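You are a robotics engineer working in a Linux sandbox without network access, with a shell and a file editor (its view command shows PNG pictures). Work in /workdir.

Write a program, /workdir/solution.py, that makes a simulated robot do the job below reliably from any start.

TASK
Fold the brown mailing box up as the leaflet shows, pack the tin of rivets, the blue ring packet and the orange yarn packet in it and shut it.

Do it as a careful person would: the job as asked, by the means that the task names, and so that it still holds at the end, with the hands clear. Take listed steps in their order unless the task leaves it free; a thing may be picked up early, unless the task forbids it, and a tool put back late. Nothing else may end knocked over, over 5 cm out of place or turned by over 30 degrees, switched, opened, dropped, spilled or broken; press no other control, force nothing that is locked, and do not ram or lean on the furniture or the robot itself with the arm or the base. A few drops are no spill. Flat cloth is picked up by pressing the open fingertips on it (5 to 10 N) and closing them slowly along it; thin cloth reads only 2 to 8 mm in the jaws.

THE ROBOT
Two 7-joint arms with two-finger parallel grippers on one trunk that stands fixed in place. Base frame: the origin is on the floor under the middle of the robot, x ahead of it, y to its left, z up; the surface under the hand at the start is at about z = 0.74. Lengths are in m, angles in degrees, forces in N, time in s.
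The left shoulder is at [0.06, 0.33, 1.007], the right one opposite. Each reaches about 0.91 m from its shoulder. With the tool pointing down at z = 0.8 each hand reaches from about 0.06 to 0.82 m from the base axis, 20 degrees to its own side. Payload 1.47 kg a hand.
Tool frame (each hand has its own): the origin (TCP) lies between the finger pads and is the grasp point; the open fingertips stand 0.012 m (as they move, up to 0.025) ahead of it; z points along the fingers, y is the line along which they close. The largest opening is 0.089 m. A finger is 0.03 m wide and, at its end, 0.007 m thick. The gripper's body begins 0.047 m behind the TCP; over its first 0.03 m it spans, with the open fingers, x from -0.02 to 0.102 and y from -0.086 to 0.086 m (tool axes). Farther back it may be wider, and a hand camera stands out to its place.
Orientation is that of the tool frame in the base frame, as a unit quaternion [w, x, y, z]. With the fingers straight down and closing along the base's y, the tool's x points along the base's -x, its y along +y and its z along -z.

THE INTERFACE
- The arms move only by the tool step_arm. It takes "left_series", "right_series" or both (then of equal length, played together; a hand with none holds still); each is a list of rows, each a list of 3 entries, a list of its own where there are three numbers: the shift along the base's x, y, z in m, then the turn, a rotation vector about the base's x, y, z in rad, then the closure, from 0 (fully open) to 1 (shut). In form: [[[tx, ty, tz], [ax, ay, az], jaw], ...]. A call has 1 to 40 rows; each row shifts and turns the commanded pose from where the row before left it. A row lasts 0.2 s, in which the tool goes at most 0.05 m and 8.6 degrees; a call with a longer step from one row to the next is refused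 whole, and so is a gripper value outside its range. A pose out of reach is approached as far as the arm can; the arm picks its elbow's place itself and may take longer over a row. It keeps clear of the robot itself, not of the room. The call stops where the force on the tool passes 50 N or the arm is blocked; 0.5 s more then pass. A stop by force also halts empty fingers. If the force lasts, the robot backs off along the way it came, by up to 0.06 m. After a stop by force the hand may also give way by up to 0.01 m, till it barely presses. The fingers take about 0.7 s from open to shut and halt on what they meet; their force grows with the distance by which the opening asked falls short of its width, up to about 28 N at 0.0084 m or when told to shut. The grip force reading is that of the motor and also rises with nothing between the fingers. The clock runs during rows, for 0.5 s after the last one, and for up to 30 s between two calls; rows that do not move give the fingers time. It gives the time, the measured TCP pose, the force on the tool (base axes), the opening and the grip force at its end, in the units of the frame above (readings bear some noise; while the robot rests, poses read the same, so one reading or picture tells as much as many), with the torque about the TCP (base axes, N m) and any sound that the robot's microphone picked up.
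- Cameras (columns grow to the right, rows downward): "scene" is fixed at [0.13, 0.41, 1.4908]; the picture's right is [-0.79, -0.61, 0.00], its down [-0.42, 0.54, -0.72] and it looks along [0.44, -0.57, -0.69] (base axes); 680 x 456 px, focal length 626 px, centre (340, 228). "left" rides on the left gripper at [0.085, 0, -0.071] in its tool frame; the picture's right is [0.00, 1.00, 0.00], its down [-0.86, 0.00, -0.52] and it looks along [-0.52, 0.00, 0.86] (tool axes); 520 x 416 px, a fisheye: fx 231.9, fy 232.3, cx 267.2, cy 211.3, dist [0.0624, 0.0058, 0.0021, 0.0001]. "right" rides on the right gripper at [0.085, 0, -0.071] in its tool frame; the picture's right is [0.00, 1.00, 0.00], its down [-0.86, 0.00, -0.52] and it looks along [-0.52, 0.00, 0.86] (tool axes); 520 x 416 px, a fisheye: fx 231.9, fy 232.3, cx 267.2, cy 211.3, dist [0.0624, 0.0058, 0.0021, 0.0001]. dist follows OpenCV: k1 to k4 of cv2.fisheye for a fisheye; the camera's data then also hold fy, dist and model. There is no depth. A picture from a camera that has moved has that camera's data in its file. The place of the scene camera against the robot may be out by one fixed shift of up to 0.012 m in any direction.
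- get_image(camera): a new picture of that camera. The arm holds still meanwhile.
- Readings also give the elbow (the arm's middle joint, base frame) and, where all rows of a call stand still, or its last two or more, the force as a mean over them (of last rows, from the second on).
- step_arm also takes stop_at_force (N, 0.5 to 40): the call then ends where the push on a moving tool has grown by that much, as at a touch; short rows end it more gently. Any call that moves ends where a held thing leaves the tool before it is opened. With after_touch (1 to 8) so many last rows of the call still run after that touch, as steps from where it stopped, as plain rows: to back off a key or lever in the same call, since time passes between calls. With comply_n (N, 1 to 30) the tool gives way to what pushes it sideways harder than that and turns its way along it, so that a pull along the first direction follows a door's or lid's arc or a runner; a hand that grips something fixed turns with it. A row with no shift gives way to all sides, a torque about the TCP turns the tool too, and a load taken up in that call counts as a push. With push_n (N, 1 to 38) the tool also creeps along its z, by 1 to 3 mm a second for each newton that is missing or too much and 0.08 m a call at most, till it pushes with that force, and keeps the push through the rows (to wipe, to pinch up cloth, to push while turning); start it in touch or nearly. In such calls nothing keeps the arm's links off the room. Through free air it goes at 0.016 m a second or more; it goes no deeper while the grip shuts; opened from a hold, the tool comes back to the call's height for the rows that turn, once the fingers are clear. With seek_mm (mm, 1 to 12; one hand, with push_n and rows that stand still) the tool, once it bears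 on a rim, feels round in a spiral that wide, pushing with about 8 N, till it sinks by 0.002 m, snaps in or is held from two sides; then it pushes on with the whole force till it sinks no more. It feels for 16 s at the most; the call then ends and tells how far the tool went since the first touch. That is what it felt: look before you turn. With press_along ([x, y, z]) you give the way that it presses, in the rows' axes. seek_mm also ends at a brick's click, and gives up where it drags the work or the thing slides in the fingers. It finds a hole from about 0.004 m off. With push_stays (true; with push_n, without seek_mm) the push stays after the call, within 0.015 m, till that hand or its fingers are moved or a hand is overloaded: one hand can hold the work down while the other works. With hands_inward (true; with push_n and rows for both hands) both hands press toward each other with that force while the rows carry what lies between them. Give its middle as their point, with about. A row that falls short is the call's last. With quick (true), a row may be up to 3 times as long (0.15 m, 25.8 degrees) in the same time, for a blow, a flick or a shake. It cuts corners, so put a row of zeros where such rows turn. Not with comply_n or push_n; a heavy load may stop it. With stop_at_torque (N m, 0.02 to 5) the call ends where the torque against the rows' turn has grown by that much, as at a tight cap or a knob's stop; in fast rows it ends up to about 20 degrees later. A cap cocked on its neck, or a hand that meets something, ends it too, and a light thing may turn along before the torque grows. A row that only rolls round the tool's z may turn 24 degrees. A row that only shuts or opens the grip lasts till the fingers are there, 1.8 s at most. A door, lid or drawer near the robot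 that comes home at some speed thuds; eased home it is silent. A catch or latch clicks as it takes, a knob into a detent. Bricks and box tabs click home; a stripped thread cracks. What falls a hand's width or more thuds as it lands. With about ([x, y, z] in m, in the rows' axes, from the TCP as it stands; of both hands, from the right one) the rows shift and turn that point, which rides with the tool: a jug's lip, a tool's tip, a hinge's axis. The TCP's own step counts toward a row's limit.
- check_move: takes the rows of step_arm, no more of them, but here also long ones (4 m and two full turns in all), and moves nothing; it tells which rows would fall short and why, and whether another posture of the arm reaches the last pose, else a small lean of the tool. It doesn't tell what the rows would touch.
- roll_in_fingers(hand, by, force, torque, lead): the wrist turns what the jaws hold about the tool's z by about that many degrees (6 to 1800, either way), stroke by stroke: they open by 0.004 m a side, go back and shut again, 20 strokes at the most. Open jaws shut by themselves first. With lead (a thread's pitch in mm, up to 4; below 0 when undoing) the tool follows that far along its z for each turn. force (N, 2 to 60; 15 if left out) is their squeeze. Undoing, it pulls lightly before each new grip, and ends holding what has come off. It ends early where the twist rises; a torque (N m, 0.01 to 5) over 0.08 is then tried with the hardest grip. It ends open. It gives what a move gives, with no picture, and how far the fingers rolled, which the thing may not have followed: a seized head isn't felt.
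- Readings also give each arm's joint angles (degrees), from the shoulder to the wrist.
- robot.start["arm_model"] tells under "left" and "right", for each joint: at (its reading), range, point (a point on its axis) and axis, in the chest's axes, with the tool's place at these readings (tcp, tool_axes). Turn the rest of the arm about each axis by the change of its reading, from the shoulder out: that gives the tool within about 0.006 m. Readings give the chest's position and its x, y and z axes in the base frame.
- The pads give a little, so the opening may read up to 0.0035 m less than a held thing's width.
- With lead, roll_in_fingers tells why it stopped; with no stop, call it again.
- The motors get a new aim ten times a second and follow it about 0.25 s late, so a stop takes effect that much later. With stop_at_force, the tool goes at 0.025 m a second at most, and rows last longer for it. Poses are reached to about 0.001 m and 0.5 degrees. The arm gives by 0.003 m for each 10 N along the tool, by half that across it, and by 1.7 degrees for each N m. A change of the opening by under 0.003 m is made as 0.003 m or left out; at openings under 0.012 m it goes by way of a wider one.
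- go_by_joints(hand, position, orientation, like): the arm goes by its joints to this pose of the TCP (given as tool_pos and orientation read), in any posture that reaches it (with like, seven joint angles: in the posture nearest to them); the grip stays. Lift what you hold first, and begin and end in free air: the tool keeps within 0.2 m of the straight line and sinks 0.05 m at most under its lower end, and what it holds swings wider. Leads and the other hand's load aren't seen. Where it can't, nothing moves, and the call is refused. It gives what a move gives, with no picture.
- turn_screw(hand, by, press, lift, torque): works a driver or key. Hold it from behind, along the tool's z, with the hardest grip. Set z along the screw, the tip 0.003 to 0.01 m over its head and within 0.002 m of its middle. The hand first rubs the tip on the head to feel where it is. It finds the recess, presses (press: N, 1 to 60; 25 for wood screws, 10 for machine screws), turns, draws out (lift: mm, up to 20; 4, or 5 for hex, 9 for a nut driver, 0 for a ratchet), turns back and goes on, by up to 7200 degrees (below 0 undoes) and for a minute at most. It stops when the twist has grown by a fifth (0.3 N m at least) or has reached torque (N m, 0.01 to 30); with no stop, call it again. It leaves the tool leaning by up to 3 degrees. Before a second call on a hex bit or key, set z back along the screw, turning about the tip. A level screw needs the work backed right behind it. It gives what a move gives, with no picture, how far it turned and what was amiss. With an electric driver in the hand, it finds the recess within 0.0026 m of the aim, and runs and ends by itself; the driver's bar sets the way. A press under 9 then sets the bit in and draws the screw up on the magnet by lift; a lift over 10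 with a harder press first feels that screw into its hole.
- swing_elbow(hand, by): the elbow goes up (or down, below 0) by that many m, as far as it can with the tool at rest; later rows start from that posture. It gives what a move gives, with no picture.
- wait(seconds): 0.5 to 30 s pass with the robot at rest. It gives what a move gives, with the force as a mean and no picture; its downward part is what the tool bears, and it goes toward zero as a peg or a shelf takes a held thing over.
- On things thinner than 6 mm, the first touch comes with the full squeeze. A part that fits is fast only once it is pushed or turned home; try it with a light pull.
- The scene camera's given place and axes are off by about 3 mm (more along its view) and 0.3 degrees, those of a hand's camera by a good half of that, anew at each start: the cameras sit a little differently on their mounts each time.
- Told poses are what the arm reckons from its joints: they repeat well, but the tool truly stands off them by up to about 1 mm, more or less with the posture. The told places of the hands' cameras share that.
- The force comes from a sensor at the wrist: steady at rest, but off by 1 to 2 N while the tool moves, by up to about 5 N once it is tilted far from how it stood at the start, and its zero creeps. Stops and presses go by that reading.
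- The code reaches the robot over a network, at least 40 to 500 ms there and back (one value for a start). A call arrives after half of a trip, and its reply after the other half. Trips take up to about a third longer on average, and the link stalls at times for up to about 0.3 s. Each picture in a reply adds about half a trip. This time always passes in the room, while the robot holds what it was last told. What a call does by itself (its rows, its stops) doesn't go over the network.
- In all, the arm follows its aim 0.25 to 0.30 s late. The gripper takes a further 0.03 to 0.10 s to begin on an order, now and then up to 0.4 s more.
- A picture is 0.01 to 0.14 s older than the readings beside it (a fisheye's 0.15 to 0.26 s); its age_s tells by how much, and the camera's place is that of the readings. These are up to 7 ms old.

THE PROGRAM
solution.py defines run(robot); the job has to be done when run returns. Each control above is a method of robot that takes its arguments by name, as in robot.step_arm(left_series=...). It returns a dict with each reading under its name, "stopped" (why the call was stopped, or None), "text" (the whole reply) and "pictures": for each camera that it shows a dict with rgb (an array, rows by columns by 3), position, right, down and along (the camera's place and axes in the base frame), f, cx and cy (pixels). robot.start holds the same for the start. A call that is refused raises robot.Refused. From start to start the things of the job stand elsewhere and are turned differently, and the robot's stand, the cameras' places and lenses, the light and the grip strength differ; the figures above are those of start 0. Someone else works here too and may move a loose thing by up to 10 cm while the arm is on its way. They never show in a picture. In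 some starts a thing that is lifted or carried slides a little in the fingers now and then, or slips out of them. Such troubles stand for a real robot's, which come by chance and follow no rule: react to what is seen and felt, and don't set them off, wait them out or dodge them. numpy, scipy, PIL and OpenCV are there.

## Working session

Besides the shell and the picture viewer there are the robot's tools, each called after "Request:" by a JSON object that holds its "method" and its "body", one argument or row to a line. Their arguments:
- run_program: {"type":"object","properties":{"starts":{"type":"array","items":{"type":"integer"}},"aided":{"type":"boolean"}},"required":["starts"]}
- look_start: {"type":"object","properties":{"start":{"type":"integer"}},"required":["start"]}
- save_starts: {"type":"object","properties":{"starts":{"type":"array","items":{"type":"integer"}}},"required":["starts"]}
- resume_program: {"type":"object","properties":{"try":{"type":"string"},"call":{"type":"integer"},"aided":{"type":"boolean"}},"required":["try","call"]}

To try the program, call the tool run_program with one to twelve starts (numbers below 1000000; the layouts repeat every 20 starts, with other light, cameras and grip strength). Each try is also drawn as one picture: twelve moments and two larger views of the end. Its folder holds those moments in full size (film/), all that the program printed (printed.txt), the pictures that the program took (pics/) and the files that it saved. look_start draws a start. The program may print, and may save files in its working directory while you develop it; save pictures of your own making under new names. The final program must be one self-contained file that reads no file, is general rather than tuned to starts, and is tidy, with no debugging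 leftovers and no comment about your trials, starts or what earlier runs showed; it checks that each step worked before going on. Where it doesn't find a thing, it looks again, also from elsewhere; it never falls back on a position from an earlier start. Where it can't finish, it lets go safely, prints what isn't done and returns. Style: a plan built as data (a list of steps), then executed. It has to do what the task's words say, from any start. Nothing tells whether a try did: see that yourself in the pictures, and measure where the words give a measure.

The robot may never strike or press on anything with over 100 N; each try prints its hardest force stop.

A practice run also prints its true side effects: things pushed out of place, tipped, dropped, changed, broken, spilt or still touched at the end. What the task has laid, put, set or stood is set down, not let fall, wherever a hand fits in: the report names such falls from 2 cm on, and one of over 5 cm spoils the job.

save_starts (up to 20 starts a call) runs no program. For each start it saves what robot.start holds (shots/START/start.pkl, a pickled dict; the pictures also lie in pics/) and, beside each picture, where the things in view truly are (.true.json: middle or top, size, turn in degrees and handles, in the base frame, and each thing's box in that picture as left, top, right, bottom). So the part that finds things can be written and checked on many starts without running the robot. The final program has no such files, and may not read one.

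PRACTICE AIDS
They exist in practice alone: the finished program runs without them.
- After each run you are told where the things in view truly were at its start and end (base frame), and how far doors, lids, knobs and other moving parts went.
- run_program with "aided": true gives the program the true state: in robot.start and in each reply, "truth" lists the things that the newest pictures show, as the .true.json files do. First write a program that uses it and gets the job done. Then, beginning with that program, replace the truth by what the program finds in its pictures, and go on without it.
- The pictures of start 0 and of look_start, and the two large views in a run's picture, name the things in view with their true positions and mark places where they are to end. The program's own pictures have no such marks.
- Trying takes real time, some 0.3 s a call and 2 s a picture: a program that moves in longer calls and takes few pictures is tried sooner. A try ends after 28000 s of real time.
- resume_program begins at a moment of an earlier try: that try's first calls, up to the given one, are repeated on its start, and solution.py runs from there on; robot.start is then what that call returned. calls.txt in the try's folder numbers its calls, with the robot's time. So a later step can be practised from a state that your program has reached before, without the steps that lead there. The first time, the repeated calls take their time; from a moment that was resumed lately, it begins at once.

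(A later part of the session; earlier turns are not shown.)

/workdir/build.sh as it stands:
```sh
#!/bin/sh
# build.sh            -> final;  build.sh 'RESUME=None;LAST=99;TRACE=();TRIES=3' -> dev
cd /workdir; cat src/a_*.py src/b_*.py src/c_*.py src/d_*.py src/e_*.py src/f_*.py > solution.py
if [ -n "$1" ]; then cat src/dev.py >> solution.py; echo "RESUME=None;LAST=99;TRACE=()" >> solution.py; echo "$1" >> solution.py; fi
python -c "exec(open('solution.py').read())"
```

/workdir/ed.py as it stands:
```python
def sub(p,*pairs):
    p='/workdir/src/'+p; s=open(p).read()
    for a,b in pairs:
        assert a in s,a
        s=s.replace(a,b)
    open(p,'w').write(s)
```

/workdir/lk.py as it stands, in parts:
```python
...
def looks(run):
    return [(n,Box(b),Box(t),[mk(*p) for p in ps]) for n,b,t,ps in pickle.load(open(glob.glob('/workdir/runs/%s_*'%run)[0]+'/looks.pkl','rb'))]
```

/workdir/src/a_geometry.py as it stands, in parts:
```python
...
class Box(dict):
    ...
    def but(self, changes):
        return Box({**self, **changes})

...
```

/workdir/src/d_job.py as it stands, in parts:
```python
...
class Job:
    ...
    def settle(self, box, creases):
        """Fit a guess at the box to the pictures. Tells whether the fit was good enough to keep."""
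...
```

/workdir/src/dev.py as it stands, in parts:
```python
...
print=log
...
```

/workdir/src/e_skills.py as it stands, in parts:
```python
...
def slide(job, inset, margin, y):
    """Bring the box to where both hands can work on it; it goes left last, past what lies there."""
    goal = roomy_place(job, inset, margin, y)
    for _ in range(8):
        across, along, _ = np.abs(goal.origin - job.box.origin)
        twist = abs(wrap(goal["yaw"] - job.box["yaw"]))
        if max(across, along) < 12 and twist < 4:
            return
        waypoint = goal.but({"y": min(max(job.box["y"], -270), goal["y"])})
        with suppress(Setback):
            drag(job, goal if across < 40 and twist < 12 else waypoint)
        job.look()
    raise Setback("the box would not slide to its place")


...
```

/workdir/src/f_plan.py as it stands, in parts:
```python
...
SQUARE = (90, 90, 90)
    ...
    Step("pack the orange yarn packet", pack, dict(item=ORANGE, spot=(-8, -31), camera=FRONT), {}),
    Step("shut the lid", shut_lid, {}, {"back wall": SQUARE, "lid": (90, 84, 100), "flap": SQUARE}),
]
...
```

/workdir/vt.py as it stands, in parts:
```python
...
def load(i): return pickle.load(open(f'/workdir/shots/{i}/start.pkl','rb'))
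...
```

```bash
cd /workdir && cat src/a_geometry.py src/c_hands.py
```

```text
import re
from collections import namedtuple
from contextlib import suppress
from functools import lru_cache

import cv2
import numpy as np
from scipy.spatial.transform import Rotation

# Lengths are in mm and angles in degrees. Heights count from the table's top.
TABLE_Z = 740.0
HANDS = ("left", "right")
OTHER = {"left": "right", "right": "left"}
UP = np.array([0.0, 0.0, 1.0])
WIDEST = 88.8

Pose = namedtuple("Pose", "place axes gap")


class Setback(Exception):
    """A step did not go as meant; it may be tried again."""


# ---------------------------------------------------------------- geometry

def vec(*values):
    return np.array(values, float)


def level(azimuth):
    """The level unit vector at this azimuth."""
    return vec(np.cos(np.radians(azimuth)), np.sin(np.radians(azimuth)), 0)


def turn(axis, angle):
    x, y, z = np.asarray(axis, float) / np.linalg.norm(axis)
    k = np.array([[0, -z, y], [z, 0, -x], [-y, x, 0]])
    return np.eye(3) + np.sin(np.radians(angle)) * k + (1 - np.cos(np.radians(angle))) * k @ k


def wrap(angle):
    return (angle + 180) % 360 - 180


def from_robot(position):
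    return np.asarray(position, float) * 1000 - TABLE_Z * UP


def to_robot(point):
    return [float(v) for v in (point + TABLE_Z * UP) / 1000]


def pointing_down(camera, lean=0, toward=0):
    """Tool axes: fingers down, the camera at one azimuth, the hand leaning toward another."""
    return turn(level(toward + 90), lean) @ turn(UP, camera - 180) @ np.diag([-1.0, 1.0, -1.0])


def tip_reach(gap):
    """How far the fingertips stand ahead of the TCP at this opening."""
    return float(np.interp(gap, (0, 22, 44, 58, 75, 89), (24.3, 24.8, 23.3, 21, 17.2, 12.3)))


def hand_balls(pose):
    """The hand and wrist as rows of x, y, z and radius."""
    gap, tip = pose.gap, tip_reach(pose.gap)
    balls = [(0, 0, -72, 27), (0, 0, -165, 42), (0, 0, -200, 44), (0, 0, -240, 48), (0, 0, -280, 55),
             (90, 0, -80, 22), (65, 0, -103, 9), (48, 0, -115, 9)]
    for s in (-1, 1):
        for x in (-10, 0, 10):
            balls += [(x, s * (gap / 2 + 3), tip - 5, 6)]
            balls += [(0.8 * x, s * (gap / 2 + 6), tip - back, 8) for back in (16, 28)]
        link = np.linspace((0, s * (gap / 2 + 9), tip - 42), (0, s * (44 + 0.36 * gap), -47 - 0.24 * gap), 4)
        balls += [(*point, 13) for point in link]
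        balls += [(0, s * 28, -72, 27), (0, s * 22, -100, 33), (0, s * 16, -130, 37)]
    balls = np.array(balls, float)
    return np.column_stack([pose.place + balls[:, :3] @ pose.axes.T, balls[:, 3]])


# ---------------------------------------------------------------- the box
# Its frame lies under the middle of the floor: y points to the lid, x to the near side.

NEAR, BACK, FAR, FRONT = 0, 90, 180, 270
CARD = 3.0


def symmetric(*half):
    return list(half) + [(-x, y) for x, y in half]


def flipped(outline):
    return [(-x, y) for x, y in outline]


SIDE = [(76.5, -73.5), (121.5, -73.5), (121.5, 73.5), (76.5, 73.5)]
FRONT_EAR = [(80, -73.5), (120, -73.5), (120, -113), (110, -131), (80, -131)]
BACK_EAR = [(80, 73.5), (119, 73.5), (119, 106), (109, 126), (80, 126)]
WING = [(71, 128), (73, 128), (85, 135), (100, 152), (109.5, 168), (109.5, 244), (73, 258), (71, 258)]

# name: (the panel it hangs on, the way it lies from its crease, the crease's offset, its flat outline)
PANELS = {
    "floor": (None, 0, 0, symmetric((76.5, -76.5), (76.5, 76.5))),
    "near side": ("floor", NEAR, 76.5, SIDE),
    "far side": ("floor", FAR, 76.5, flipped(SIDE)),
    "near front ear": ("near side", FRONT, 73.5, FRONT_EAR),
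    "far front ear": ("far side", FRONT, 73.5, flipped(FRONT_EAR)),
    "near back ear": ("near side", BACK, 73.5, BACK_EAR),
    "far back ear": ("far side", BACK, 73.5, flipped(BACK_EAR)),
    "front wall": ("floor", FRONT, 76.5, symmetric((77, -76.5), (77, -121.5))),
    "wall top": ("front wall", FRONT, 121.5, symmetric((74, -121.5), (74, -128))),
    "inner wall": ("wall top", FRONT, 128, symmetric((73.5, -128), (71, -171), (60, -173))),
    "back wall": ("floor", BACK, 76.5, symmetric((77, 76.5), (77, 122))),
    "lid": ("back wall", BACK, 122, symmetric((73, 122), (73, 265.5))),
    "near wing": ("lid", NEAR, 71, WING),
    "far wing": ("lid", FAR, 71, flipped(WING)),
    "flap": ("lid", BACK, 264, symmetric((67, 264), (56.5, 302))),
}
SLABS = {name: np.array([(x, y, z) for x, y in panel[3] for z in (0, CARD)], float)
         for name, panel in PANELS.items()}


@lru_cache(maxsize=4096)
def crease(way, offset, angle):
    """The rigid motion that folds a panel up about its crease."""
    motion = np.eye(4)
    hinge = level(way) * offset + UP * CARD / 2
    motion[:3, :3] = turn(level(way - 90), angle)
    motion[:3, 3] = hinge - motion[:3, :3] @ hinge
    return motion


def tipped(point, tilt):
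    """Where a point of the tray is when the tray is tipped up about the back wall's crease."""
    return (crease(BACK, 76.5, -tilt) @ np.append(point, 1))[:3]


class Box(dict):
    """The box's place (x, y, yaw), the tray's tilt and the angle of each crease."""

    def __missing__(self, key):
        return 0.0

    def but(self, changes):
        return Box({**self, **changes})

    def moved(self, shift, twist):
        return self.but({"x": self["x"] + shift[0], "y": self["y"] + shift[1], "yaw": self["yaw"] + twist})

    @property
    def axes(self):
        return turn(UP, self["yaw"])

    @property
    def origin(self):
        return vec(self["x"], self["y"], 0)

    def world(self, point):
        return self.origin + np.asarray(point, float) @ self.axes.T

    def local(self, point):
        return (point - self.origin) @ self.axes

    def tip(self, point, axes, gap=0.0, offset=(0, 0)):
        """The pose that brings the fingers' end to a point of the box, the tool's axes being these."""
        axes = self.axes @ axes
        return Pose(self.world(point) - axes @ vec(*offset, tip_reach(gap)), axes, gap)

    def pad(self, point, axes, gap, way):
        """Likewise for the end of the pad that stands this way from the other."""
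        return self.tip(point, axes, gap, (0, np.sign(axes[:, 1] @ level(way)) * gap / 2))

    def heel(self, point, axes):
        """Likewise for the corner of the shut fingers that points away from the camera."""
        return self.tip(point, axes, 0.0, (-15, 0))

    def slabs(self):
        """The corners of every panel, in the world."""
        root = np.eye(4)
        root[:3, :3], root[:3, 3] = self.axes, self.origin
        frames = {None: root @ crease(BACK, 76.5, -self["tilt"])}
        corners = []
        for name, (parent, way, offset, _) in PANELS.items():
            angle = self[name] + (self["tilt"] if name == "back wall" else 0)
            frames[name] = frames[parent] @ crease(way, offset, angle)
            corners.append(SLABS[name] @ frames[name][:3, :3].T + frames[name][:3, 3])
        return corners



# ---------------------------------------------------------------- the arms

CLEAR_HEIGHT = 215


class Arm:
    """One arm's joints, to pick a posture with the elbow up and the wrist unflipped."""

    def __init__(self, hand, start):
        model, chest = start["arm_model"][hand], from_robot(start["chest position"])
        self.side = 1 if hand == "right" else -1
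        self.at, self.range, self.axes = (np.array(model[key]) for key in ("at", "range", "axis"))
        self.points = chest + 1000 * np.array(model["point"])
        self.tcp = chest + 1000 * np.array(model["tcp"])
        self.tool = Rotation.from_matrix(np.array(model["tool_axes"]).T).as_matrix()

    def forward(self, angles):
        """The tool's place and axes, and each joint's point and axis."""
        spin, shift, points, axes = np.eye(3), np.zeros(3), [], []
        for point, axis, change in zip(self.points, self.axes, angles - self.at):
            points.append(spin @ point + shift)
            axes.append(spin @ axis)
            spin = spin @ turn(axis, change)
            shift = points[-1] - spin @ point
        return spin @ self.tcp + shift, spin @ self.tool, np.array(points), np.array(axes)

    def solve(self, pose, angles):
        """Joint angles for a pose, found from these, and by how much they miss it."""
        for _ in range(60):
            place, tool, points, axes = self.forward(angles)
            miss = np.r_[pose.place - place, 300 * Rotation.from_matrix(pose.axes @ tool.T).as_rotvec()]
            if np.linalg.norm(miss) < 0.2:
                break
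            slope = np.vstack([np.cross(axes, place - points).T, 300 * axes.T])
            change = np.degrees(slope.T @ np.linalg.solve(slope @ slope.T + 100 * np.eye(6), miss))
            angles = np.clip(angles + change * min(1, 15 / np.abs(change).max()), *self.range.T)
        return angles, np.linalg.norm(miss)

    def posture(self, pose):
        swing = self.side * self.span(pose.place - 250 * pose.axes[:, 2])[1]
        found = [self.solve(pose, vec(swing, 10, 0, 90, 0, 80, roll)) for roll in (-120, 0, 120)]
        return min(found, key=lambda f: 100 * f[1] + np.abs(f[0]) @ vec(0, 0, 1, 0, 0.5, 0, 0.2))[0]

    def span(self, point):
        """A point's level distance from the shoulder, and its azimuth."""
        x, y, _ = point - self.points[0]
        return np.hypot(x, y), np.degrees(np.arctan2(y, x))

    def reaching(self, points):
        """Tool axes for these points of the table: the camera away from the shoulder, leaning back if it is far."""
        distance, away = max(map(self.span, points))
        return pointing_down(away, np.clip((distance - 620) / 7, 0, 35), away + 180)

    def overhead(self, pose):
        """A pose raised to a clear height, and drawn toward the shoulder if it would stretch the arm there."""
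        pose = raised(pose)
        while self.span(pose.place)[0] > 550 and self.posture(pose)[3] < 40:
            pose = moved(pose, -15 * level(self.span(pose.place)[1]))
        return pose


def relative(start, end):
    """The shift and the rotation vector from one pose to another."""
    return end.place - start.place, Rotation.from_matrix(end.axes @ start.axes.T).as_rotvec()


def moved(pose, shift):
    return pose._replace(place=pose.place + shift)


def raised(pose, height=CLEAR_HEIGHT):
    return moved(pose, UP * max(0, height - pose.place[2]))


def row(start, end):
    shift, spin = relative(start, end)
    return [(shift / 1000).tolist(), spin.tolist(), float(np.clip(1 - end.gap / WIDEST, 0, 1))]


def in_steps(start, stops, step, swing):
    """Stops (each a pose by hand) with as many poses between as keep each row short."""
    frames = []
    for stop in stops:
        moves = {hand: relative(start[hand], stop[hand]) for hand in stop}
        count = int(np.ceil(max(max(np.linalg.norm(shift) / step, np.degrees(np.linalg.norm(spin)) / swing, 1)
                                for shift, spin in moves.values())))
        for share in np.arange(1, count + 1) / count:
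            frames.append({hand: Pose(start[hand].place + share * shift,
                                      Rotation.from_rotvec(share * spin).as_matrix() @ start[hand].axes,
                                      stop[hand].gap) for hand, (shift, spin) in moves.items()})
        start = stop
    return frames


class Hands:
    """Both hands: where they are aimed, and what they feel and see."""

    def __init__(self, robot):
        self.robot, self.reading = robot, robot.start
        self.arms = {hand: Arm(hand, robot.start) for hand in HANDS}
        self.aim = {hand: self.pose(hand) for hand in HANDS}
        self.zero = {hand: np.zeros(3) for hand in HANDS}
        self.mounting = {hand: np.zeros(6) for hand in HANDS}
        self.heard = ""

    def pose(self, hand):
        w, x, y, z = self.reading[f"{hand}_orientation"]
        return Pose(from_robot(self.reading[f"{hand}_tool_pos"]), Rotation.from_quat([x, y, z, w]).as_matrix(),
                    1000 * self.reading[f"{hand}_finger_gap"])

    def force(self, hand):
        return vec(*self.reading[f"{hand}_wrist_force"]) - self.zero[hand]

    def grips(self, hand):
        return self.pose(hand).gap > self.aim[hand].gap + 5

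    def tare(self, hand):
        self.zero[hand] = vec(*self.reading[f"{hand}_wrist_force"])

    def wait(self, seconds):
        self.reading = self.robot.wait(seconds=seconds)

    def shot(self, hand):
        picture = self.robot.get_image(camera=hand)["pictures"][hand]
        return Shot(picture, self.mounting[hand], np.vstack([hand_balls(self.pose(each)) for each in HANDS]))

    def jump(self, hand, pose):
        """Go to a pose in free air by the joints, into a good posture."""
        x, y, z, w = Rotation.from_matrix(pose.axes).as_quat().tolist()
        self.reading = self.robot.go_by_joints(hand=hand, position=to_robot(pose.place), orientation=[w, x, y, z],
                                               like=self.arms[hand].posture(pose).tolist())
        self.aim[hand] = self.pose(hand)._replace(gap=self.aim[hand].gap)

    def move(self, step=45, swing=8, still=0, touch=None, **ways):
        """Take either hand or both through lists of poses. Tells whether a touch of that force ended it."""
        stops = [dict(zip(ways, poses)) for poses in zip(*ways.values())]
        frames = in_steps(self.aim, stops + stops[-1:] * still, step, swing)
        options = {"stop_at_force": touch} if touch else {}
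        while frames:
            batch = frames[:40]
            series = {f"{hand}_series": [row(a[hand], b[hand]) for a, b in zip([self.aim] + batch, batch)]
                      for hand in batch[0]}
            self.reading = self.robot.step_arm(**series, **options)
            self.heard += " ".join(re.findall("heard.*", self.reading["text"]))
            stopped, meant = self.reading["stopped"], {**self.aim, **batch[-1]}
            if not stopped and "out of reach" not in self.reading["text"]:
                self.aim, frames = meant, frames[40:]
                continue
            self.aim = {hand: self.pose(hand)._replace(gap=meant[hand].gap) for hand in HANDS}
            if stopped and "left the tool" in stopped:
                rest = frames[int(re.search(r"row (\d+)", stopped)[1]) - 1:]
                frames = in_steps(self.aim, [{**meant, **frame} for frame in rest], step, swing)
            elif stopped and touch and "limit" not in stopped and "blocked" not in stopped:
                return True
            else:
                raise Setback(stopped or "a pose was out of reach")
        return False

    def go(self, hand, *poses, **options):
        return self.move(**{hand: poses}, **options)

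    def ease(self, hand, pose):
        """Go gently to a pose that should be free, and take the force there as zero."""
        if self.go(hand, pose, touch=6, still=2):
            raise Setback("a hand met something on its way down")
        self.tare(hand)

    def bearing(self, hand, force, give, shift=0.0):
        """The pose, shifted so, at which a hand that gives by so many mm a newton would feel this force."""
        return moved(self.aim[hand], shift + (self.force(hand) - force) * give)

    def above(self, **poses):
        """Rise, and go to high over these poses."""
        for stop in (self.aim, {**self.aim, **poses}):
            self.move(still=1, **{hand: [self.arms[hand].overhead(pose)] for hand, pose in stop.items()})
```

```bash
cd /workdir && cat src/b_vision.py; cat lk.py; cat sum.sh; cat t19.sh; cat ed.py
```

```text
# ---------------------------------------------------------------- seeing

PLACE = ("x", "y", "yaw")


def project(picture, eye, axes, points):
    """Pixels of world points in a hand camera's fisheye picture."""
    x, y, z = np.moveaxis((points - eye) @ axes, -1, 0)
    radius = np.maximum(np.hypot(x, y), 1e-9)
    theta = np.arctan2(radius, z)
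    scale = theta * np.polyval([*picture["dist"][::-1], 1], theta ** 2) / radius
    return np.stack([picture["cx"] + picture["f"] * x * scale,
                     picture["cy"] + picture["fy"] * y * scale], -1).astype(np.float32)


def remounted(eye, axes, error):
    """A camera's place and axes after a shift and a turn in its own axes."""
    return eye + axes @ error[:3], axes @ Rotation.from_rotvec(np.radians(error[3:])).as_matrix()


class Shot:
    """A hand camera's picture, balanced to a grey table, and where the robot doesn't hide it."""

    def __init__(self, picture, error, balls):
        self.picture = picture
        told = np.column_stack([picture[axis] for axis in ("right", "down", "along")])
        self.eye, self.axes = remounted(from_robot(picture["position"]), told, error)
        rgb = cv2.GaussianBlur(picture["rgb"].astype(np.float32), (0, 0), 0.6) + 4
        rows, columns = np.indices(rgb.shape[:2])
        self.clear = ((np.hypot(columns - picture["cx"], rows - picture["cy"]) < 255) & (rows < 335)).astype(np.uint8)
        spans = np.linalg.norm(balls[:, :3] - self.eye, axis=1)
        for ball, span, pixel in zip(balls, spans, self.pixels(balls[:, :3])):
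            if ball[3] < 0.3 * span or span > 130:
                radius = picture["f"] * np.arcsin(min(1.0, (1.1 * ball[3] + 2) / span))
                cv2.circle(self.clear, (int(pixel[0]), int(pixel[1])), int(radius), 0, -1)
        seen = rgb[self.clear > 0]
        seen = seen[seen.min(1) > 0.6 * np.median(seen.min(1))]
        warmth = np.log(seen[:, 0] / seen[:, 2])
        grey = np.percentile(seen[np.abs(warmth - np.percentile(warmth, 20)) < 0.08], 70, axis=0)
        self.rgb, self.white = (rgb / grey).astype(np.float32), 249 / grey

    def pixels(self, points):
        return project(self.picture, self.eye, self.axes, points)


class Chart:
    """A shot laid out on a level plane, as a map seen from above."""

    def __init__(self, shot, low, high, step, height=0.0):
        self.shot, self.low, self.step, self.height = shot, np.asarray(low, float)[:2], step, height
        x, y = np.meshgrid(np.arange(low[0], high[0], step), np.arange(low[1], high[1], step))
        self.points = np.dstack([x, y, np.full_like(x, height)])
        pixels = shot.pixels(self.points)
        self.rgb = cv2.remap(shot.rgb, pixels, None, cv2.INTER_LINEAR, borderValue=(1, 1, 1))
        self.seen = cv2.remap(shot.clear, pixels, None, cv2.INTER_NEAREST) > 0
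        self.warmth = np.log(self.rgb[..., 0] / self.rgb[..., 2])
        self.trust = (np.clip((self.rgb[..., 0] - 0.1) / 0.1, 0, 1) * self.seen).astype(np.float32)
        self.brown = np.clip((self.warmth - 0.28) / 0.16, -1, 1) * self.trust
        self.detail = ((shot.eye[2] - height) ** 2 / ((self.points - shot.eye) ** 2).sum(2)).astype(np.float32)

    def cover(self, solids):
        """What convex solids hide of the plane from the camera, as a mask from 0 to 1."""
        mask, eye = np.zeros(self.seen.shape, np.uint8), self.shot.eye
        for solid in solids:
            stretch = (eye[2] - self.height) / np.maximum(eye[2] - solid[:, 2:], 20)
            pixels = (eye[:2] + (solid[:, :2] - eye[:2]) * stretch - self.low) / self.step
            cv2.fillConvexPoly(mask, cv2.convexHull((pixels * 16).astype(np.int32)), 255, cv2.LINE_AA, 4)
        return mask.astype(np.float32) / 255

    def misfit(self, solids, blur):
        """How much more or less brown there is than these solids would make."""
        excess = (self.brown - self.trust * (2 * self.cover(solids) - 1)) * self.detail
        return cv2.GaussianBlur(excess, (0, 0), blur / self.step).ravel() * self.step * np.sqrt(blur / 60)


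def charts_round(box, shots, margin, step):
    charts, corners = [], np.vstack(box.slabs())
    for shot in shots:
        stretch = shot.eye[2] / np.maximum(shot.eye[2] - corners[:, 2:], 0.4 * shot.eye[2])
        shadow = shot.eye[:2] + (corners[:, :2] - shot.eye[:2]) * stretch
        charts.append(Chart(shot, shadow.min(0) - margin, shadow.max(0) + margin, step))
    return charts


def least_misfit(misfit, start, spread, rounds):
    """The values near these, by about their spread, that make a misfit least (Gauss-Newton)."""
    change, units = np.zeros(len(start)), np.eye(len(start))
    for _ in range(rounds):
        values = start + change * spread
        slope = np.array([misfit(values + unit * spread / 2) - misfit(values - unit * spread / 2) for unit in units])
        change -= np.linalg.solve(slope @ slope.T + units, slope @ misfit(values) + change)
    return start + change * spread


def fit(box, charts, creases, blur):
    """The box with its place and these creases changed to suit the pictures."""
    names = (*PLACE, *creases)

    def misfit(values):
        slabs = box.but(dict(zip(names, values))).slabs()
        return np.concatenate([chart.misfit(slabs, blur) for chart in charts])

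    spread = blur * vec(1.5, 1.5, 0.5, *[3] * len(creases))
    return box.but(dict(zip(names, least_misfit(misfit, vec(*(box[name] for name in names)), spread, 4))))


def mounting_errors(box, shots):
    """How each camera sits on its hand, from its shots of the flat blank out of several directions."""
    charts = {hand: charts_round(box, shots[hand], 25, 1.5) for hand in HANDS}

    def misfit(values):
        slabs, parts = box.but(dict(zip(PLACE, values))).slabs(), []
        for hand, error in zip(HANDS, values[3:].reshape(2, 6)):
            for chart in charts[hand]:
                shot = chart.shot
                eye, axes = remounted(shot.eye, shot.axes, error)
                parts.append(chart.misfit([shot.eye + (slab - eye) @ axes @ shot.axes.T for slab in slabs], 3))
        return np.concatenate(parts)

    start = vec(*(box[name] for name in PLACE), *np.zeros(12))
    values = least_misfit(misfit, start, vec(4, 4, 1, *[2, 2, 2.5, 0.3, 0.3, 0.3] * 2), 4)
    return dict(zip(HANDS, values[3:].reshape(2, 6)))


def scan(box, charts, name):
    """The box with that angle of a crease which suits the pictures best; in doubt, the one it has."""
    def merit(guess):
        brown = sum(np.vdot(chart.cover(guess.slabs()), chart.brown) * chart.step ** 2 for chart in charts)
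        return brown - 4 * abs(guess[name] - box[name])

    return max([box] + [box.but({name: float(angle)}) for angle in range(0, 121, 6)], key=merit)


def agreement(box, charts):
    """The share of the outline's rim that is brown within and not brown without."""
    good = total = 0.0
    for chart in charts:
        inside = (chart.cover(box.slabs()) > 0.5).astype(np.uint8)
        for side, sign in ((inside, 1), (1 - inside, -1)):
            depth = cv2.distanceTransform(side, cv2.DIST_L2, 3) * chart.step
            rim = chart.brown[(depth > 3) & (depth < 9)] * sign
            good, total = good + (rim > 0.2).sum(), total + (np.abs(rim) > 0.2).sum()
    return good / total if total * charts[0].step ** 2 > 3000 else 0.0


def search(box, shots, yaws):
    """The place on the whole table that suits a box of this shape best."""
    step, half = 4.0, 340
    charts = [Chart(shot, (-150, -1050), (1200, 750), step) for shot in shots]
    brown = sum(chart.brown for chart in charts) / np.maximum(sum(chart.seen for chart in charts), 1)
    stencil = Chart(shots[0], box.origin - half, box.origin + half, step)
    best = (-np.inf, box)
    for yaw in yaws:
        inside = stencil.cover(box.but({"yaw": yaw}).slabs())
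        rim = cv2.dilate(inside, np.ones((11, 11))) - inside
        match = cv2.matchTemplate(brown.astype(np.float32), inside - 2 * rim, cv2.TM_CCORR)
        _, value, _, corner = cv2.minMaxLoc(match)
        x, y = charts[0].low + np.array(corner) * step + half
        if value > best[0]:
            best = (value, box.but({"x": x, "y": y, "yaw": yaw}))
    return best[1]


def table_edge(shots, beyond):
    """The x of the table's front edge, short of a place that is on the table."""
    xs, steps = np.arange(100.0, beyond, 4), []
    for shot in shots:
        chart = Chart(shot, (xs[0], -450), (beyond, 350), 4)
        light = np.where(chart.seen & (np.abs(chart.warmth) < 0.3), np.log(chart.rgb.mean(2)), np.nan)
        steps.append(light[:, 6:] - light[:, :-6])
    steps = np.vstack(steps)
    known = np.isfinite(steps).sum(0)
    if known.max() < 40:
        raise Setback("the table's edge is not in view")
    rising = ((steps > 0.15).sum(0) > 0.6 * known) & (known >= 40)
    return xs[3:-3][rising].max() if rising.any() else xs[3:-3][known >= 40].min()


def clutter(box, shots, edge):
    """Points of the coloured things that lie on the table to the left of the box."""
    points = []
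    for shot in shots:
        chart = Chart(shot, (edge, box["y"]), (edge + 500, 450), 4)
        coloured = chart.seen & (np.abs(chart.warmth) > 0.45) & (chart.rgb.max(2) > 0.25)
        own = cv2.dilate(chart.cover(box.slabs()), np.ones((7, 7))) > 0
        others = cv2.morphologyEx((coloured & ~own).astype(np.uint8), cv2.MORPH_OPEN, np.ones((3, 3)))
        points.append(chart.points[others > 0][:, :2])
    return np.vstack(points)



# The colours are told by differences of linear light, which glare leaves as they are.

def yellow(r, g, b):
    return (np.abs(r - g) < 0.7 * (g - b)) & (g - b > 0.4 * np.minimum(g, 1.5) + 0.02)


def blue(r, g, b):
    return (b - r > 0.3 * np.minimum(b, 1) + 0.02) & (b - g > 0.2 * np.minimum(b, 1))


def orange(r, g, b):
    strength = (r - g) * ((r - g > 1.7 * (g - b)) & (r - g < 8 * (g - b)))
    return (strength > max(0.7, 0.45 * strength.max())) | ((strength > 0) & (b < 0.085 * r))


# size and patch are the sides of an item and of its coloured part, which is seen at height above its foot.
Item = namedtuple("Item", "name size patch height colour")
TIN = Item("tin of rivets", (47, 47), (32, 32), 17, yellow)
BLUE = Item("blue ring packet", (52, 40), (52, 40), 9, blue)
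ORANGE = Item("orange yarn packet", (48, 42), (48, 42), 9, orange)
ITEMS = (TIN, BLUE, ORANGE)
BOARD = 6

Sighting = namedtuple("Sighting", "place yaw misfit")


def patches(chart, colour):
    """The outlines of a colour's patches, taking in more and more of the glare that they border on."""
    light = chart.rgb ** 2.2
    coloured = colour(*cv2.split(light)) & chart.seen
    for glare in (np.inf, chart.shot.white ** 2.2, 1.7, 1.4, 1.15, 0.95):
        count, labels = cv2.connectedComponents((coloured | (light > glare).any(2)).astype(np.uint8))
        tinted = np.bincount(labels[coloured], minlength=count) > 0.05 * np.bincount(labels.ravel())
        mask = tinted[labels].astype(np.uint8)
        for operation, width in ((cv2.MORPH_CLOSE, 17), (cv2.MORPH_OPEN, 9)):
            disc = cv2.getStructuringElement(cv2.MORPH_ELLIPSE, (int(width / chart.step) | 1,) * 2)
            mask = cv2.morphologyEx(mask, operation, disc)
        yield from cv2.findContours(mask, cv2.RETR_EXTERNAL, cv2.CHAIN_APPROX_SIMPLE)[0]


def sight(item, shots, middle, reach):
    """The best match for an item within reach of a point, with the azimuth of its long side, or None."""
    found, step = [], 1.0 if reach < 150 else 2.0
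    for shot in shots:
        chart = Chart(shot, middle - reach, middle + reach, step, BOARD + item.height)
        for outline in patches(chart, item.colour):
            centre, sides, yaw = cv2.minAreaRect(outline)
            place = vec(*(chart.low + step * np.array(centre)), 0)
            raggedness = 1 - cv2.contourArea(outline) / max(np.prod(sides), 1)
            for quarter in (0, 90):
                # A packet's side adds to its patch toward the camera.
                slant = [abs((shot.eye - place) @ level(yaw + quarter + way)) / shot.eye[2] for way in (0, 90)]
                expected = np.array(item.patch) + 2 * (17 - item.height) * np.array(slant)
                misfit = np.abs(step * (np.roll(sides, quarter // 90) + 1) / expected - 1).max()
                found.append(Sighting(place, yaw + quarter, misfit + raggedness))
    return min((each for each in found if each.misfit < 0.42), key=lambda each: each.misfit, default=None)
exec(open('/workdir/vt.py').read())
def mk(p,clear,err=np.zeros(6)):
    s=Shot(p,err,np.array([[0,0,1e5,1.]])); s.clear=clear; return s
def looks(run):
    return [(n,Box(b),Box(t),[mk(*p) for p in ps]) for n,b,t,ps in pickle.load(open(glob.glob('/workdir/runs/%s_*'%run)[0]+'/looks.pkl','rb'))]
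#!/bin/sh
# sum.sh N : only troubles and the last step of the last N runs
for d in $(ls -d /workdir/runs/*|sort -V|tail -${1:-1}); do echo "== $(basename $d)"; grep -v -e mount -e '^   @' -e 'click, click' -e 'left the tool' $d/log.txt | awk '/^[0-9]+ /{last=$0; if(p){print; last=""}; p=0; next} /^END|^GAVE/{if(last)print last; print; next} {print; p=1}' | sed -e 's/ j4.*|/ |/' -e 's/  */ /g' -e 's/(the readings are.*//' | cut -c1-${2:-200}; done
#!/bin/sh
awk '/^18 /{p=1;next} p&&/^Could|^19 /{exit} p' /workdir/runs/$1/log.txt | sed -e 's/\.\([] ]\)/\1/g' -e 's/  */ /g' -e 's/\[ /[/g' -e 's/ \]/]/g' -e 's/ g0//g' -e "s/err\[\([^ ]*\) \([^]]*\)\] [-0-9.]*/e\2/" -e 's/ t\[.*//' -e 's/ns=89 //' -e 's/fw=89 //'| grep '[lr]\['
def sub(p,*pairs):
    p='/workdir/src/'+p; s=open(p).read()
    for a,b in pairs:
        assert a in s,a
        s=s.replace(a,b)
    open(p,'w').write(s)
```

```bash
cd /workdir && cat vt.py | head -30; ls runs | tail -15; tail -30 runs/058_start32*/log.txt | cut -c1-260
```

```text
import json,glob,pickle,time,sys
from PIL import Image
for f in ('a_geometry','b_vision'): exec(open('/workdir/src/%s.py'%f).read())
np.set_printoptions(suppress=True,linewidth=200,precision=2)
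def load(i): return pickle.load(open(f'/workdir/shots/{i}/start.pkl','rb'))
def truth(i):
    T={}
    for f in glob.glob('/workdir/shots/%d/pics/*.true.json'%i):
        for t in json.load(open(f))['things']: T[t['name']]=t
    return T
PIV={'right side':(76.5,0),'left side':(-76.5,0),'front wall':(0,-76.5),'back wall':(0,76.5),'wall top':(0,-121.5),'inner wall':(0,-128),'lid':(0,122),'lid flap':(0,264)}
def true_pose(T):
    A=[(0,0)];B=[np.array(T['brown mailing box']['centre'][:2])*1000]
    for n,p in PIV.items():
        t=T.get('brown mailing box '+n)
        if t: A.append(p);B.append(np.array(t['pivot'][:2])*1000)
    A=np.array(A,float);B=np.array(B); a=A-A.mean(0); b=B-B.mean(0)
    yaw=np.degrees(np.arctan2((a[:,0]*b[:,1]-a[:,1]*b[:,0]).sum(),(a*b).sum()))
    o=B.mean(0)-turn(UP,yaw)[:2,:2]@A.mean(0); return o[0],o[1],yaw%360
def balls_of(r):
    out=[]
    for h in HANDS:
        q=r[h+'_orientation']; R=Rotation.from_quat([*q[1:],q[0]]).as_matrix(); out.append(hand_balls(Pose(from_robot(r[h+'_tool_pos']),R,r[h+'_finger_gap']*1000)))
    return np.vstack(out)
def draw(plan,box=None):
    im=np.clip(plan.rgb*140,0,255).astype(np.uint8); im[~plan.seen]//=3
    if box is not None:
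        cs,_=cv2.findContours((plan.cover(box.slabs())>.5).astype(np.uint8),cv2.RETR_LIST,cv2.CHAIN_APPROX_NONE); cv2.drawContours(im,cs,-1,(0,255,0),1)
    return np.ascontiguousarray(im.transpose(1,0,2)[::-1,::-1])
def montage(ims,cols):
056_start0
057_start0
058_start21
058_start22
058_start25
058_start26
058_start30
058_start31
058_start32
058_start33
058_start34
058_start36
058_start38
058_start39
059_start0
   @408 err[0.2 0.8] -0.1 fw=89 bw=51 lid=46 flap=58 t[-36  24  11] b[30 20 11] o[-10 -33  11]
   @411 err[0.2 0.8] -0.1 fw=89 bw=51 lid=46 flap=58 t[-36  24  11] b[30 20 11] o[-10 -33  11]
   @412 err[0.2 0.8] -0.1 fw=89 bw=51 lid=46 flap=58 t[-36  24  11] b[30 20 11] o[-10 -33  11]
   @415 err[0.2 0.8] -0.1 fw=89 bw=51 lid=46 flap=58 t[-36  24  11] b[30 20 11] o[-10 -33  11]
   @416 err[0.2 0.8] -0.1 fw=89 bw=51 lid=46 flap=58 t[-36  24  11] b[30 20 11] o[-10 -33  11]
Could not shut the lid: the box is not to be seen
   @419 err[0.2 0.8] -0.1 fw=89 bw=51 lid=46 flap=58 t[-36  24  11] b[30 20 11] o[-10 -33  11]
   @420 err[0.2 0.8] -0.1 fw=89 bw=51 lid=46 flap=58 t[-36  24  11] b[30 20 11] o[-10 -33  11]
   @421 err[0.2 0.8] -0.1 fw=89 bw=51 lid=46 flap=58 t[-36  24  11] b[30 20 11] o[-10 -33  11]
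   @422 err[0.2 0.8] -0.1 fw=89 bw=51 lid=46 flap=58 t[-36  24  11] b[30 20 11] o[-10 -33  11]
   @425 err[0.2 0.8] -0.1 fw=89 bw=51 lid=46 flap=58 t[-36  24  11] b[30 20 11] o[-10 -33  11]
   @426 err[0.2 0.8] -0.1 fw=89 bw=51 lid=46 flap=58 t[-36  24  11] b[30 20 11] o[-10 -33  11]
   @429 err[0.2 0.8] -0.1 fw=89 bw=51 lid=46 flap=58 t[-36  24  11] b[30 20 11] o[-10 -33  11]
   @430 err[0.2 0.8] -0.1 fw=89 bw=51 lid=46 flap=58 t[-36  24  11] b[30 20 11] o[-10 -33  11]
   @433 err[0.2 0.8] -0.1 fw=89 bw=51 lid=46 flap=58 t[-36  24  11] b[30 20 11] o[-10 -33  11]
   @434 err[0.2 0.8] -0.1 fw=89 bw=51 lid=46 flap=58 t[-36  24  11] b[30 20 11] o[-10 -33  11]
Could not shut the lid: the box is not to be seen
   @437 err[0.2 0.8] -0.1 fw=89 bw=51 lid=46 flap=58 t[-36  24  11] b[30 20 11] o[-10 -33  11]
   @438 err[0.2 0.8] -0.1 fw=89 bw=51 lid=46 flap=58 t[-36  24  11] b[30 20 11] o[-10 -33  11]
   @439 err[0.2 0.8] -0.1 fw=89 bw=51 lid=46 flap=58 t[-36  24  11] b[30 20 11] o[-10 -33  11]
   @440 err[0.2 0.8] -0.1 fw=89 bw=51 lid=46 flap=58 t[-36  24  11] b[30 20 11] o[-10 -33  11]
   @443 err[0.2 0.8] -0.1 fw=89 bw=51 lid=46 flap=58 t[-36  24  11] b[30 20 11] o[-10 -33  11]
   @444 err[0.2 0.8] -0.1 fw=89 bw=51 lid=46 flap=58 t[-36  24  11] b[30 20 11] o[-10 -33  11]
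   @447 err[0.2 0.8] -0.1 fw=89 bw=51 lid=46 flap=58 t[-36  24  11] b[30 20 11] o[-10 -33  11]
   @448 err[0.2 0.8] -0.1 fw=89 bw=51 lid=46 flap=58 t[-36  24  11] b[30 20 11] o[-10 -33  11]
   @451 err[0.2 0.8] -0.1 fw=89 bw=51 lid=46 flap=58 t[-36  24  11] b[30 20 11] o[-10 -33  11]
   @452 err[0.2 0.8] -0.1 fw=89 bw=51 lid=46 flap=58 t[-36  24  11] b[30 20 11] o[-10 -33  11]
Could not shut the lid: the box is not to be seen
19 shut the lid @390 t881 [428 -89 180] ag[0.77, 0.78, 0.65, 0.56, 0.71, 0.77, 0.78, 0.66, 0.56, 0.71, 0.78, 0.78, 0.66, 0.56, 0.7] cl96 F3/10 j4 113/101 j5 52/24 j6 21/33 j7 102/119 | err[0.2 0.8] -0.1 nbe=89 fbe=89 fw=89 bw=51/90 lid=46/90 nw=95 fw=94 flap=5
GAVE UP
```

```bash
cd /workdir && cat > t20.py <<'E'
exec(open('/workdir/lk.py').read())
exec(open('/workdir/src/c_hands.py').read()); exec(open('/workdir/src/d_job.py').read())
import sys
L=looks(sys.argv[1])
m=pickle.load(open(glob.glob('/workdir/runs/%s_*'%sys.argv[1])[0]+'/marks.pkl','rb')) if 0 else None
class J(Job):
    def __init__(s): pass
prev=None
for n,b,t,shots in L:
    if n<int(sys.argv[2]): prev=b; continue
    for nm,g in (('undone',prev),('done',prev.but({'back wall':90,'lid':90,'flap':90}))):
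        j=J(); j.shots=shots; j.box=prev; t0=time.time()
        ok=j.settle(g,['back wall','lid'])
        print(n,nm,ok,{k:round(j.box[k]) for k in('x','y','yaw','back wall','lid','flap')},{k:round(t[k]) for k in('x','y','yaw','back wall','lid','flap')},'prev',{k:round(prev[k]) for k in('back wall','lid','flap')},round(time.time()-t0,1))
    break
E
ls runs | grep 058_start32; sed -i 's#%s_\*#%s*#' lk.py; python t20.py 058_start32 404; python - <<'E'
exec(open('/workdir/lk.py').read())
for r in ('058_start21','058_start22','058_start26','058_start38','058_start32'):
    L=looks(r); print(r,[(n) for n,b,t,s in L][-20:])
E
```

```text
058_start32
406 undone True {'x': 429, 'y': -93, 'yaw': 179, 'back wall': 79, 'lid': 4, 'flap': 58} {'x': 428, 'y': -90, 'yaw': 180, 'back wall': 51, 'lid': 46, 'flap': 58} prev {'back wall': 44, 'lid': 0, 'flap': 58} 2.1
406 done True {'x': 429, 'y': -92, 'yaw': 180, 'back wall': 58, 'lid': 40, 'flap': 90} {'x': 428, 'y': -90, 'yaw': 180, 'back wall': 51, 'lid': 46, 'flap': 58} prev {'back wall': 44, 'lid': 0, 'flap': 58} 1.3
058_start21 [50, 54, 58, 78, 107, 136, 159, 182, 211, 251, 262, 281, 310, 339, 368, 375, 393, 411, 429, 445]
058_start22 [45, 49, 53, 57, 86, 115, 138, 161, 190, 231, 242, 261, 290, 319, 348, 355, 373, 391, 409, 425]
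058_start26 [61, 65, 69, 98, 127, 150, 173, 202, 244, 255, 273, 292, 321, 350, 379, 386, 408, 426, 444, 460]
058_start38 [50, 54, 58, 87, 116, 139, 162, 191, 232, 243, 262, 291, 320, 349, 356, 378, 396, 413, 431, 447]
058_start32 [327, 334, 352, 370, 390, 406, 406, 410, 414, 418, 424, 424, 428, 432, 436, 442, 442, 446, 450, 454]
```

```bash
cd /workdir && for p in "21 445" "22 425" "26 460" "38 447"; do set -- $p; python t20.py 058_start$1 $2 | grep " done"; done
```

```text
445 done True {'x': 422, 'y': -95, 'yaw': 182, 'back wall': 88, 'lid': 94, 'flap': 90} {'x': 420, 'y': -95, 'yaw': -178, 'back wall': 90, 'lid': 91, 'flap': 90} prev {'back wall': 44, 'lid': 0, 'flap': 58} 1.6
425 done True {'x': 426, 'y': -95, 'yaw': 180, 'back wall': 87, 'lid': 88, 'flap': 90} {'x': 425, 'y': -94, 'yaw': 180, 'back wall': 90, 'lid': 90, 'flap': 90} prev {'back wall': 43, 'lid': 0, 'flap': 60} 1.0
460 done True {'x': 437, 'y': -99, 'yaw': 181, 'back wall': 88, 'lid': 101, 'flap': 90} {'x': 435, 'y': -99, 'yaw': -179, 'back wall': 89, 'lid': 91, 'flap': 89} prev {'back wall': 44, 'lid': 0, 'flap': 59} 0.9
447 done True {'x': 432, 'y': -93, 'yaw': 179, 'back wall': 89, 'lid': 90, 'flap': 90} {'x': 431, 'y': -92, 'yaw': 180, 'back wall': 90, 'lid': 90, 'flap': 90} prev {'back wall': 44, 'lid': 0, 'flap': 59} 0.7
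```

```bash
cd /workdir && python - <<'E'
from ed import sub
sub('f_plan.py',('{"back wall": SQUARE, "lid": (90, 84, 100), "flap": SQUARE}','{"back wall": (90, 75, 105), "lid": (90, 72, 115), "flap": SQUARE}'))
sub('e_skills.py',('    for _ in range(8):\n        across','    for _ in range(10):\n        across'))
E
./build.sh 'TRACE=(9,19);SPLIT=False;SHOW=["near side","front wall","wall top","inner wall","tilt","back wall","lid","flap"]'
```

```text
(no output)
```

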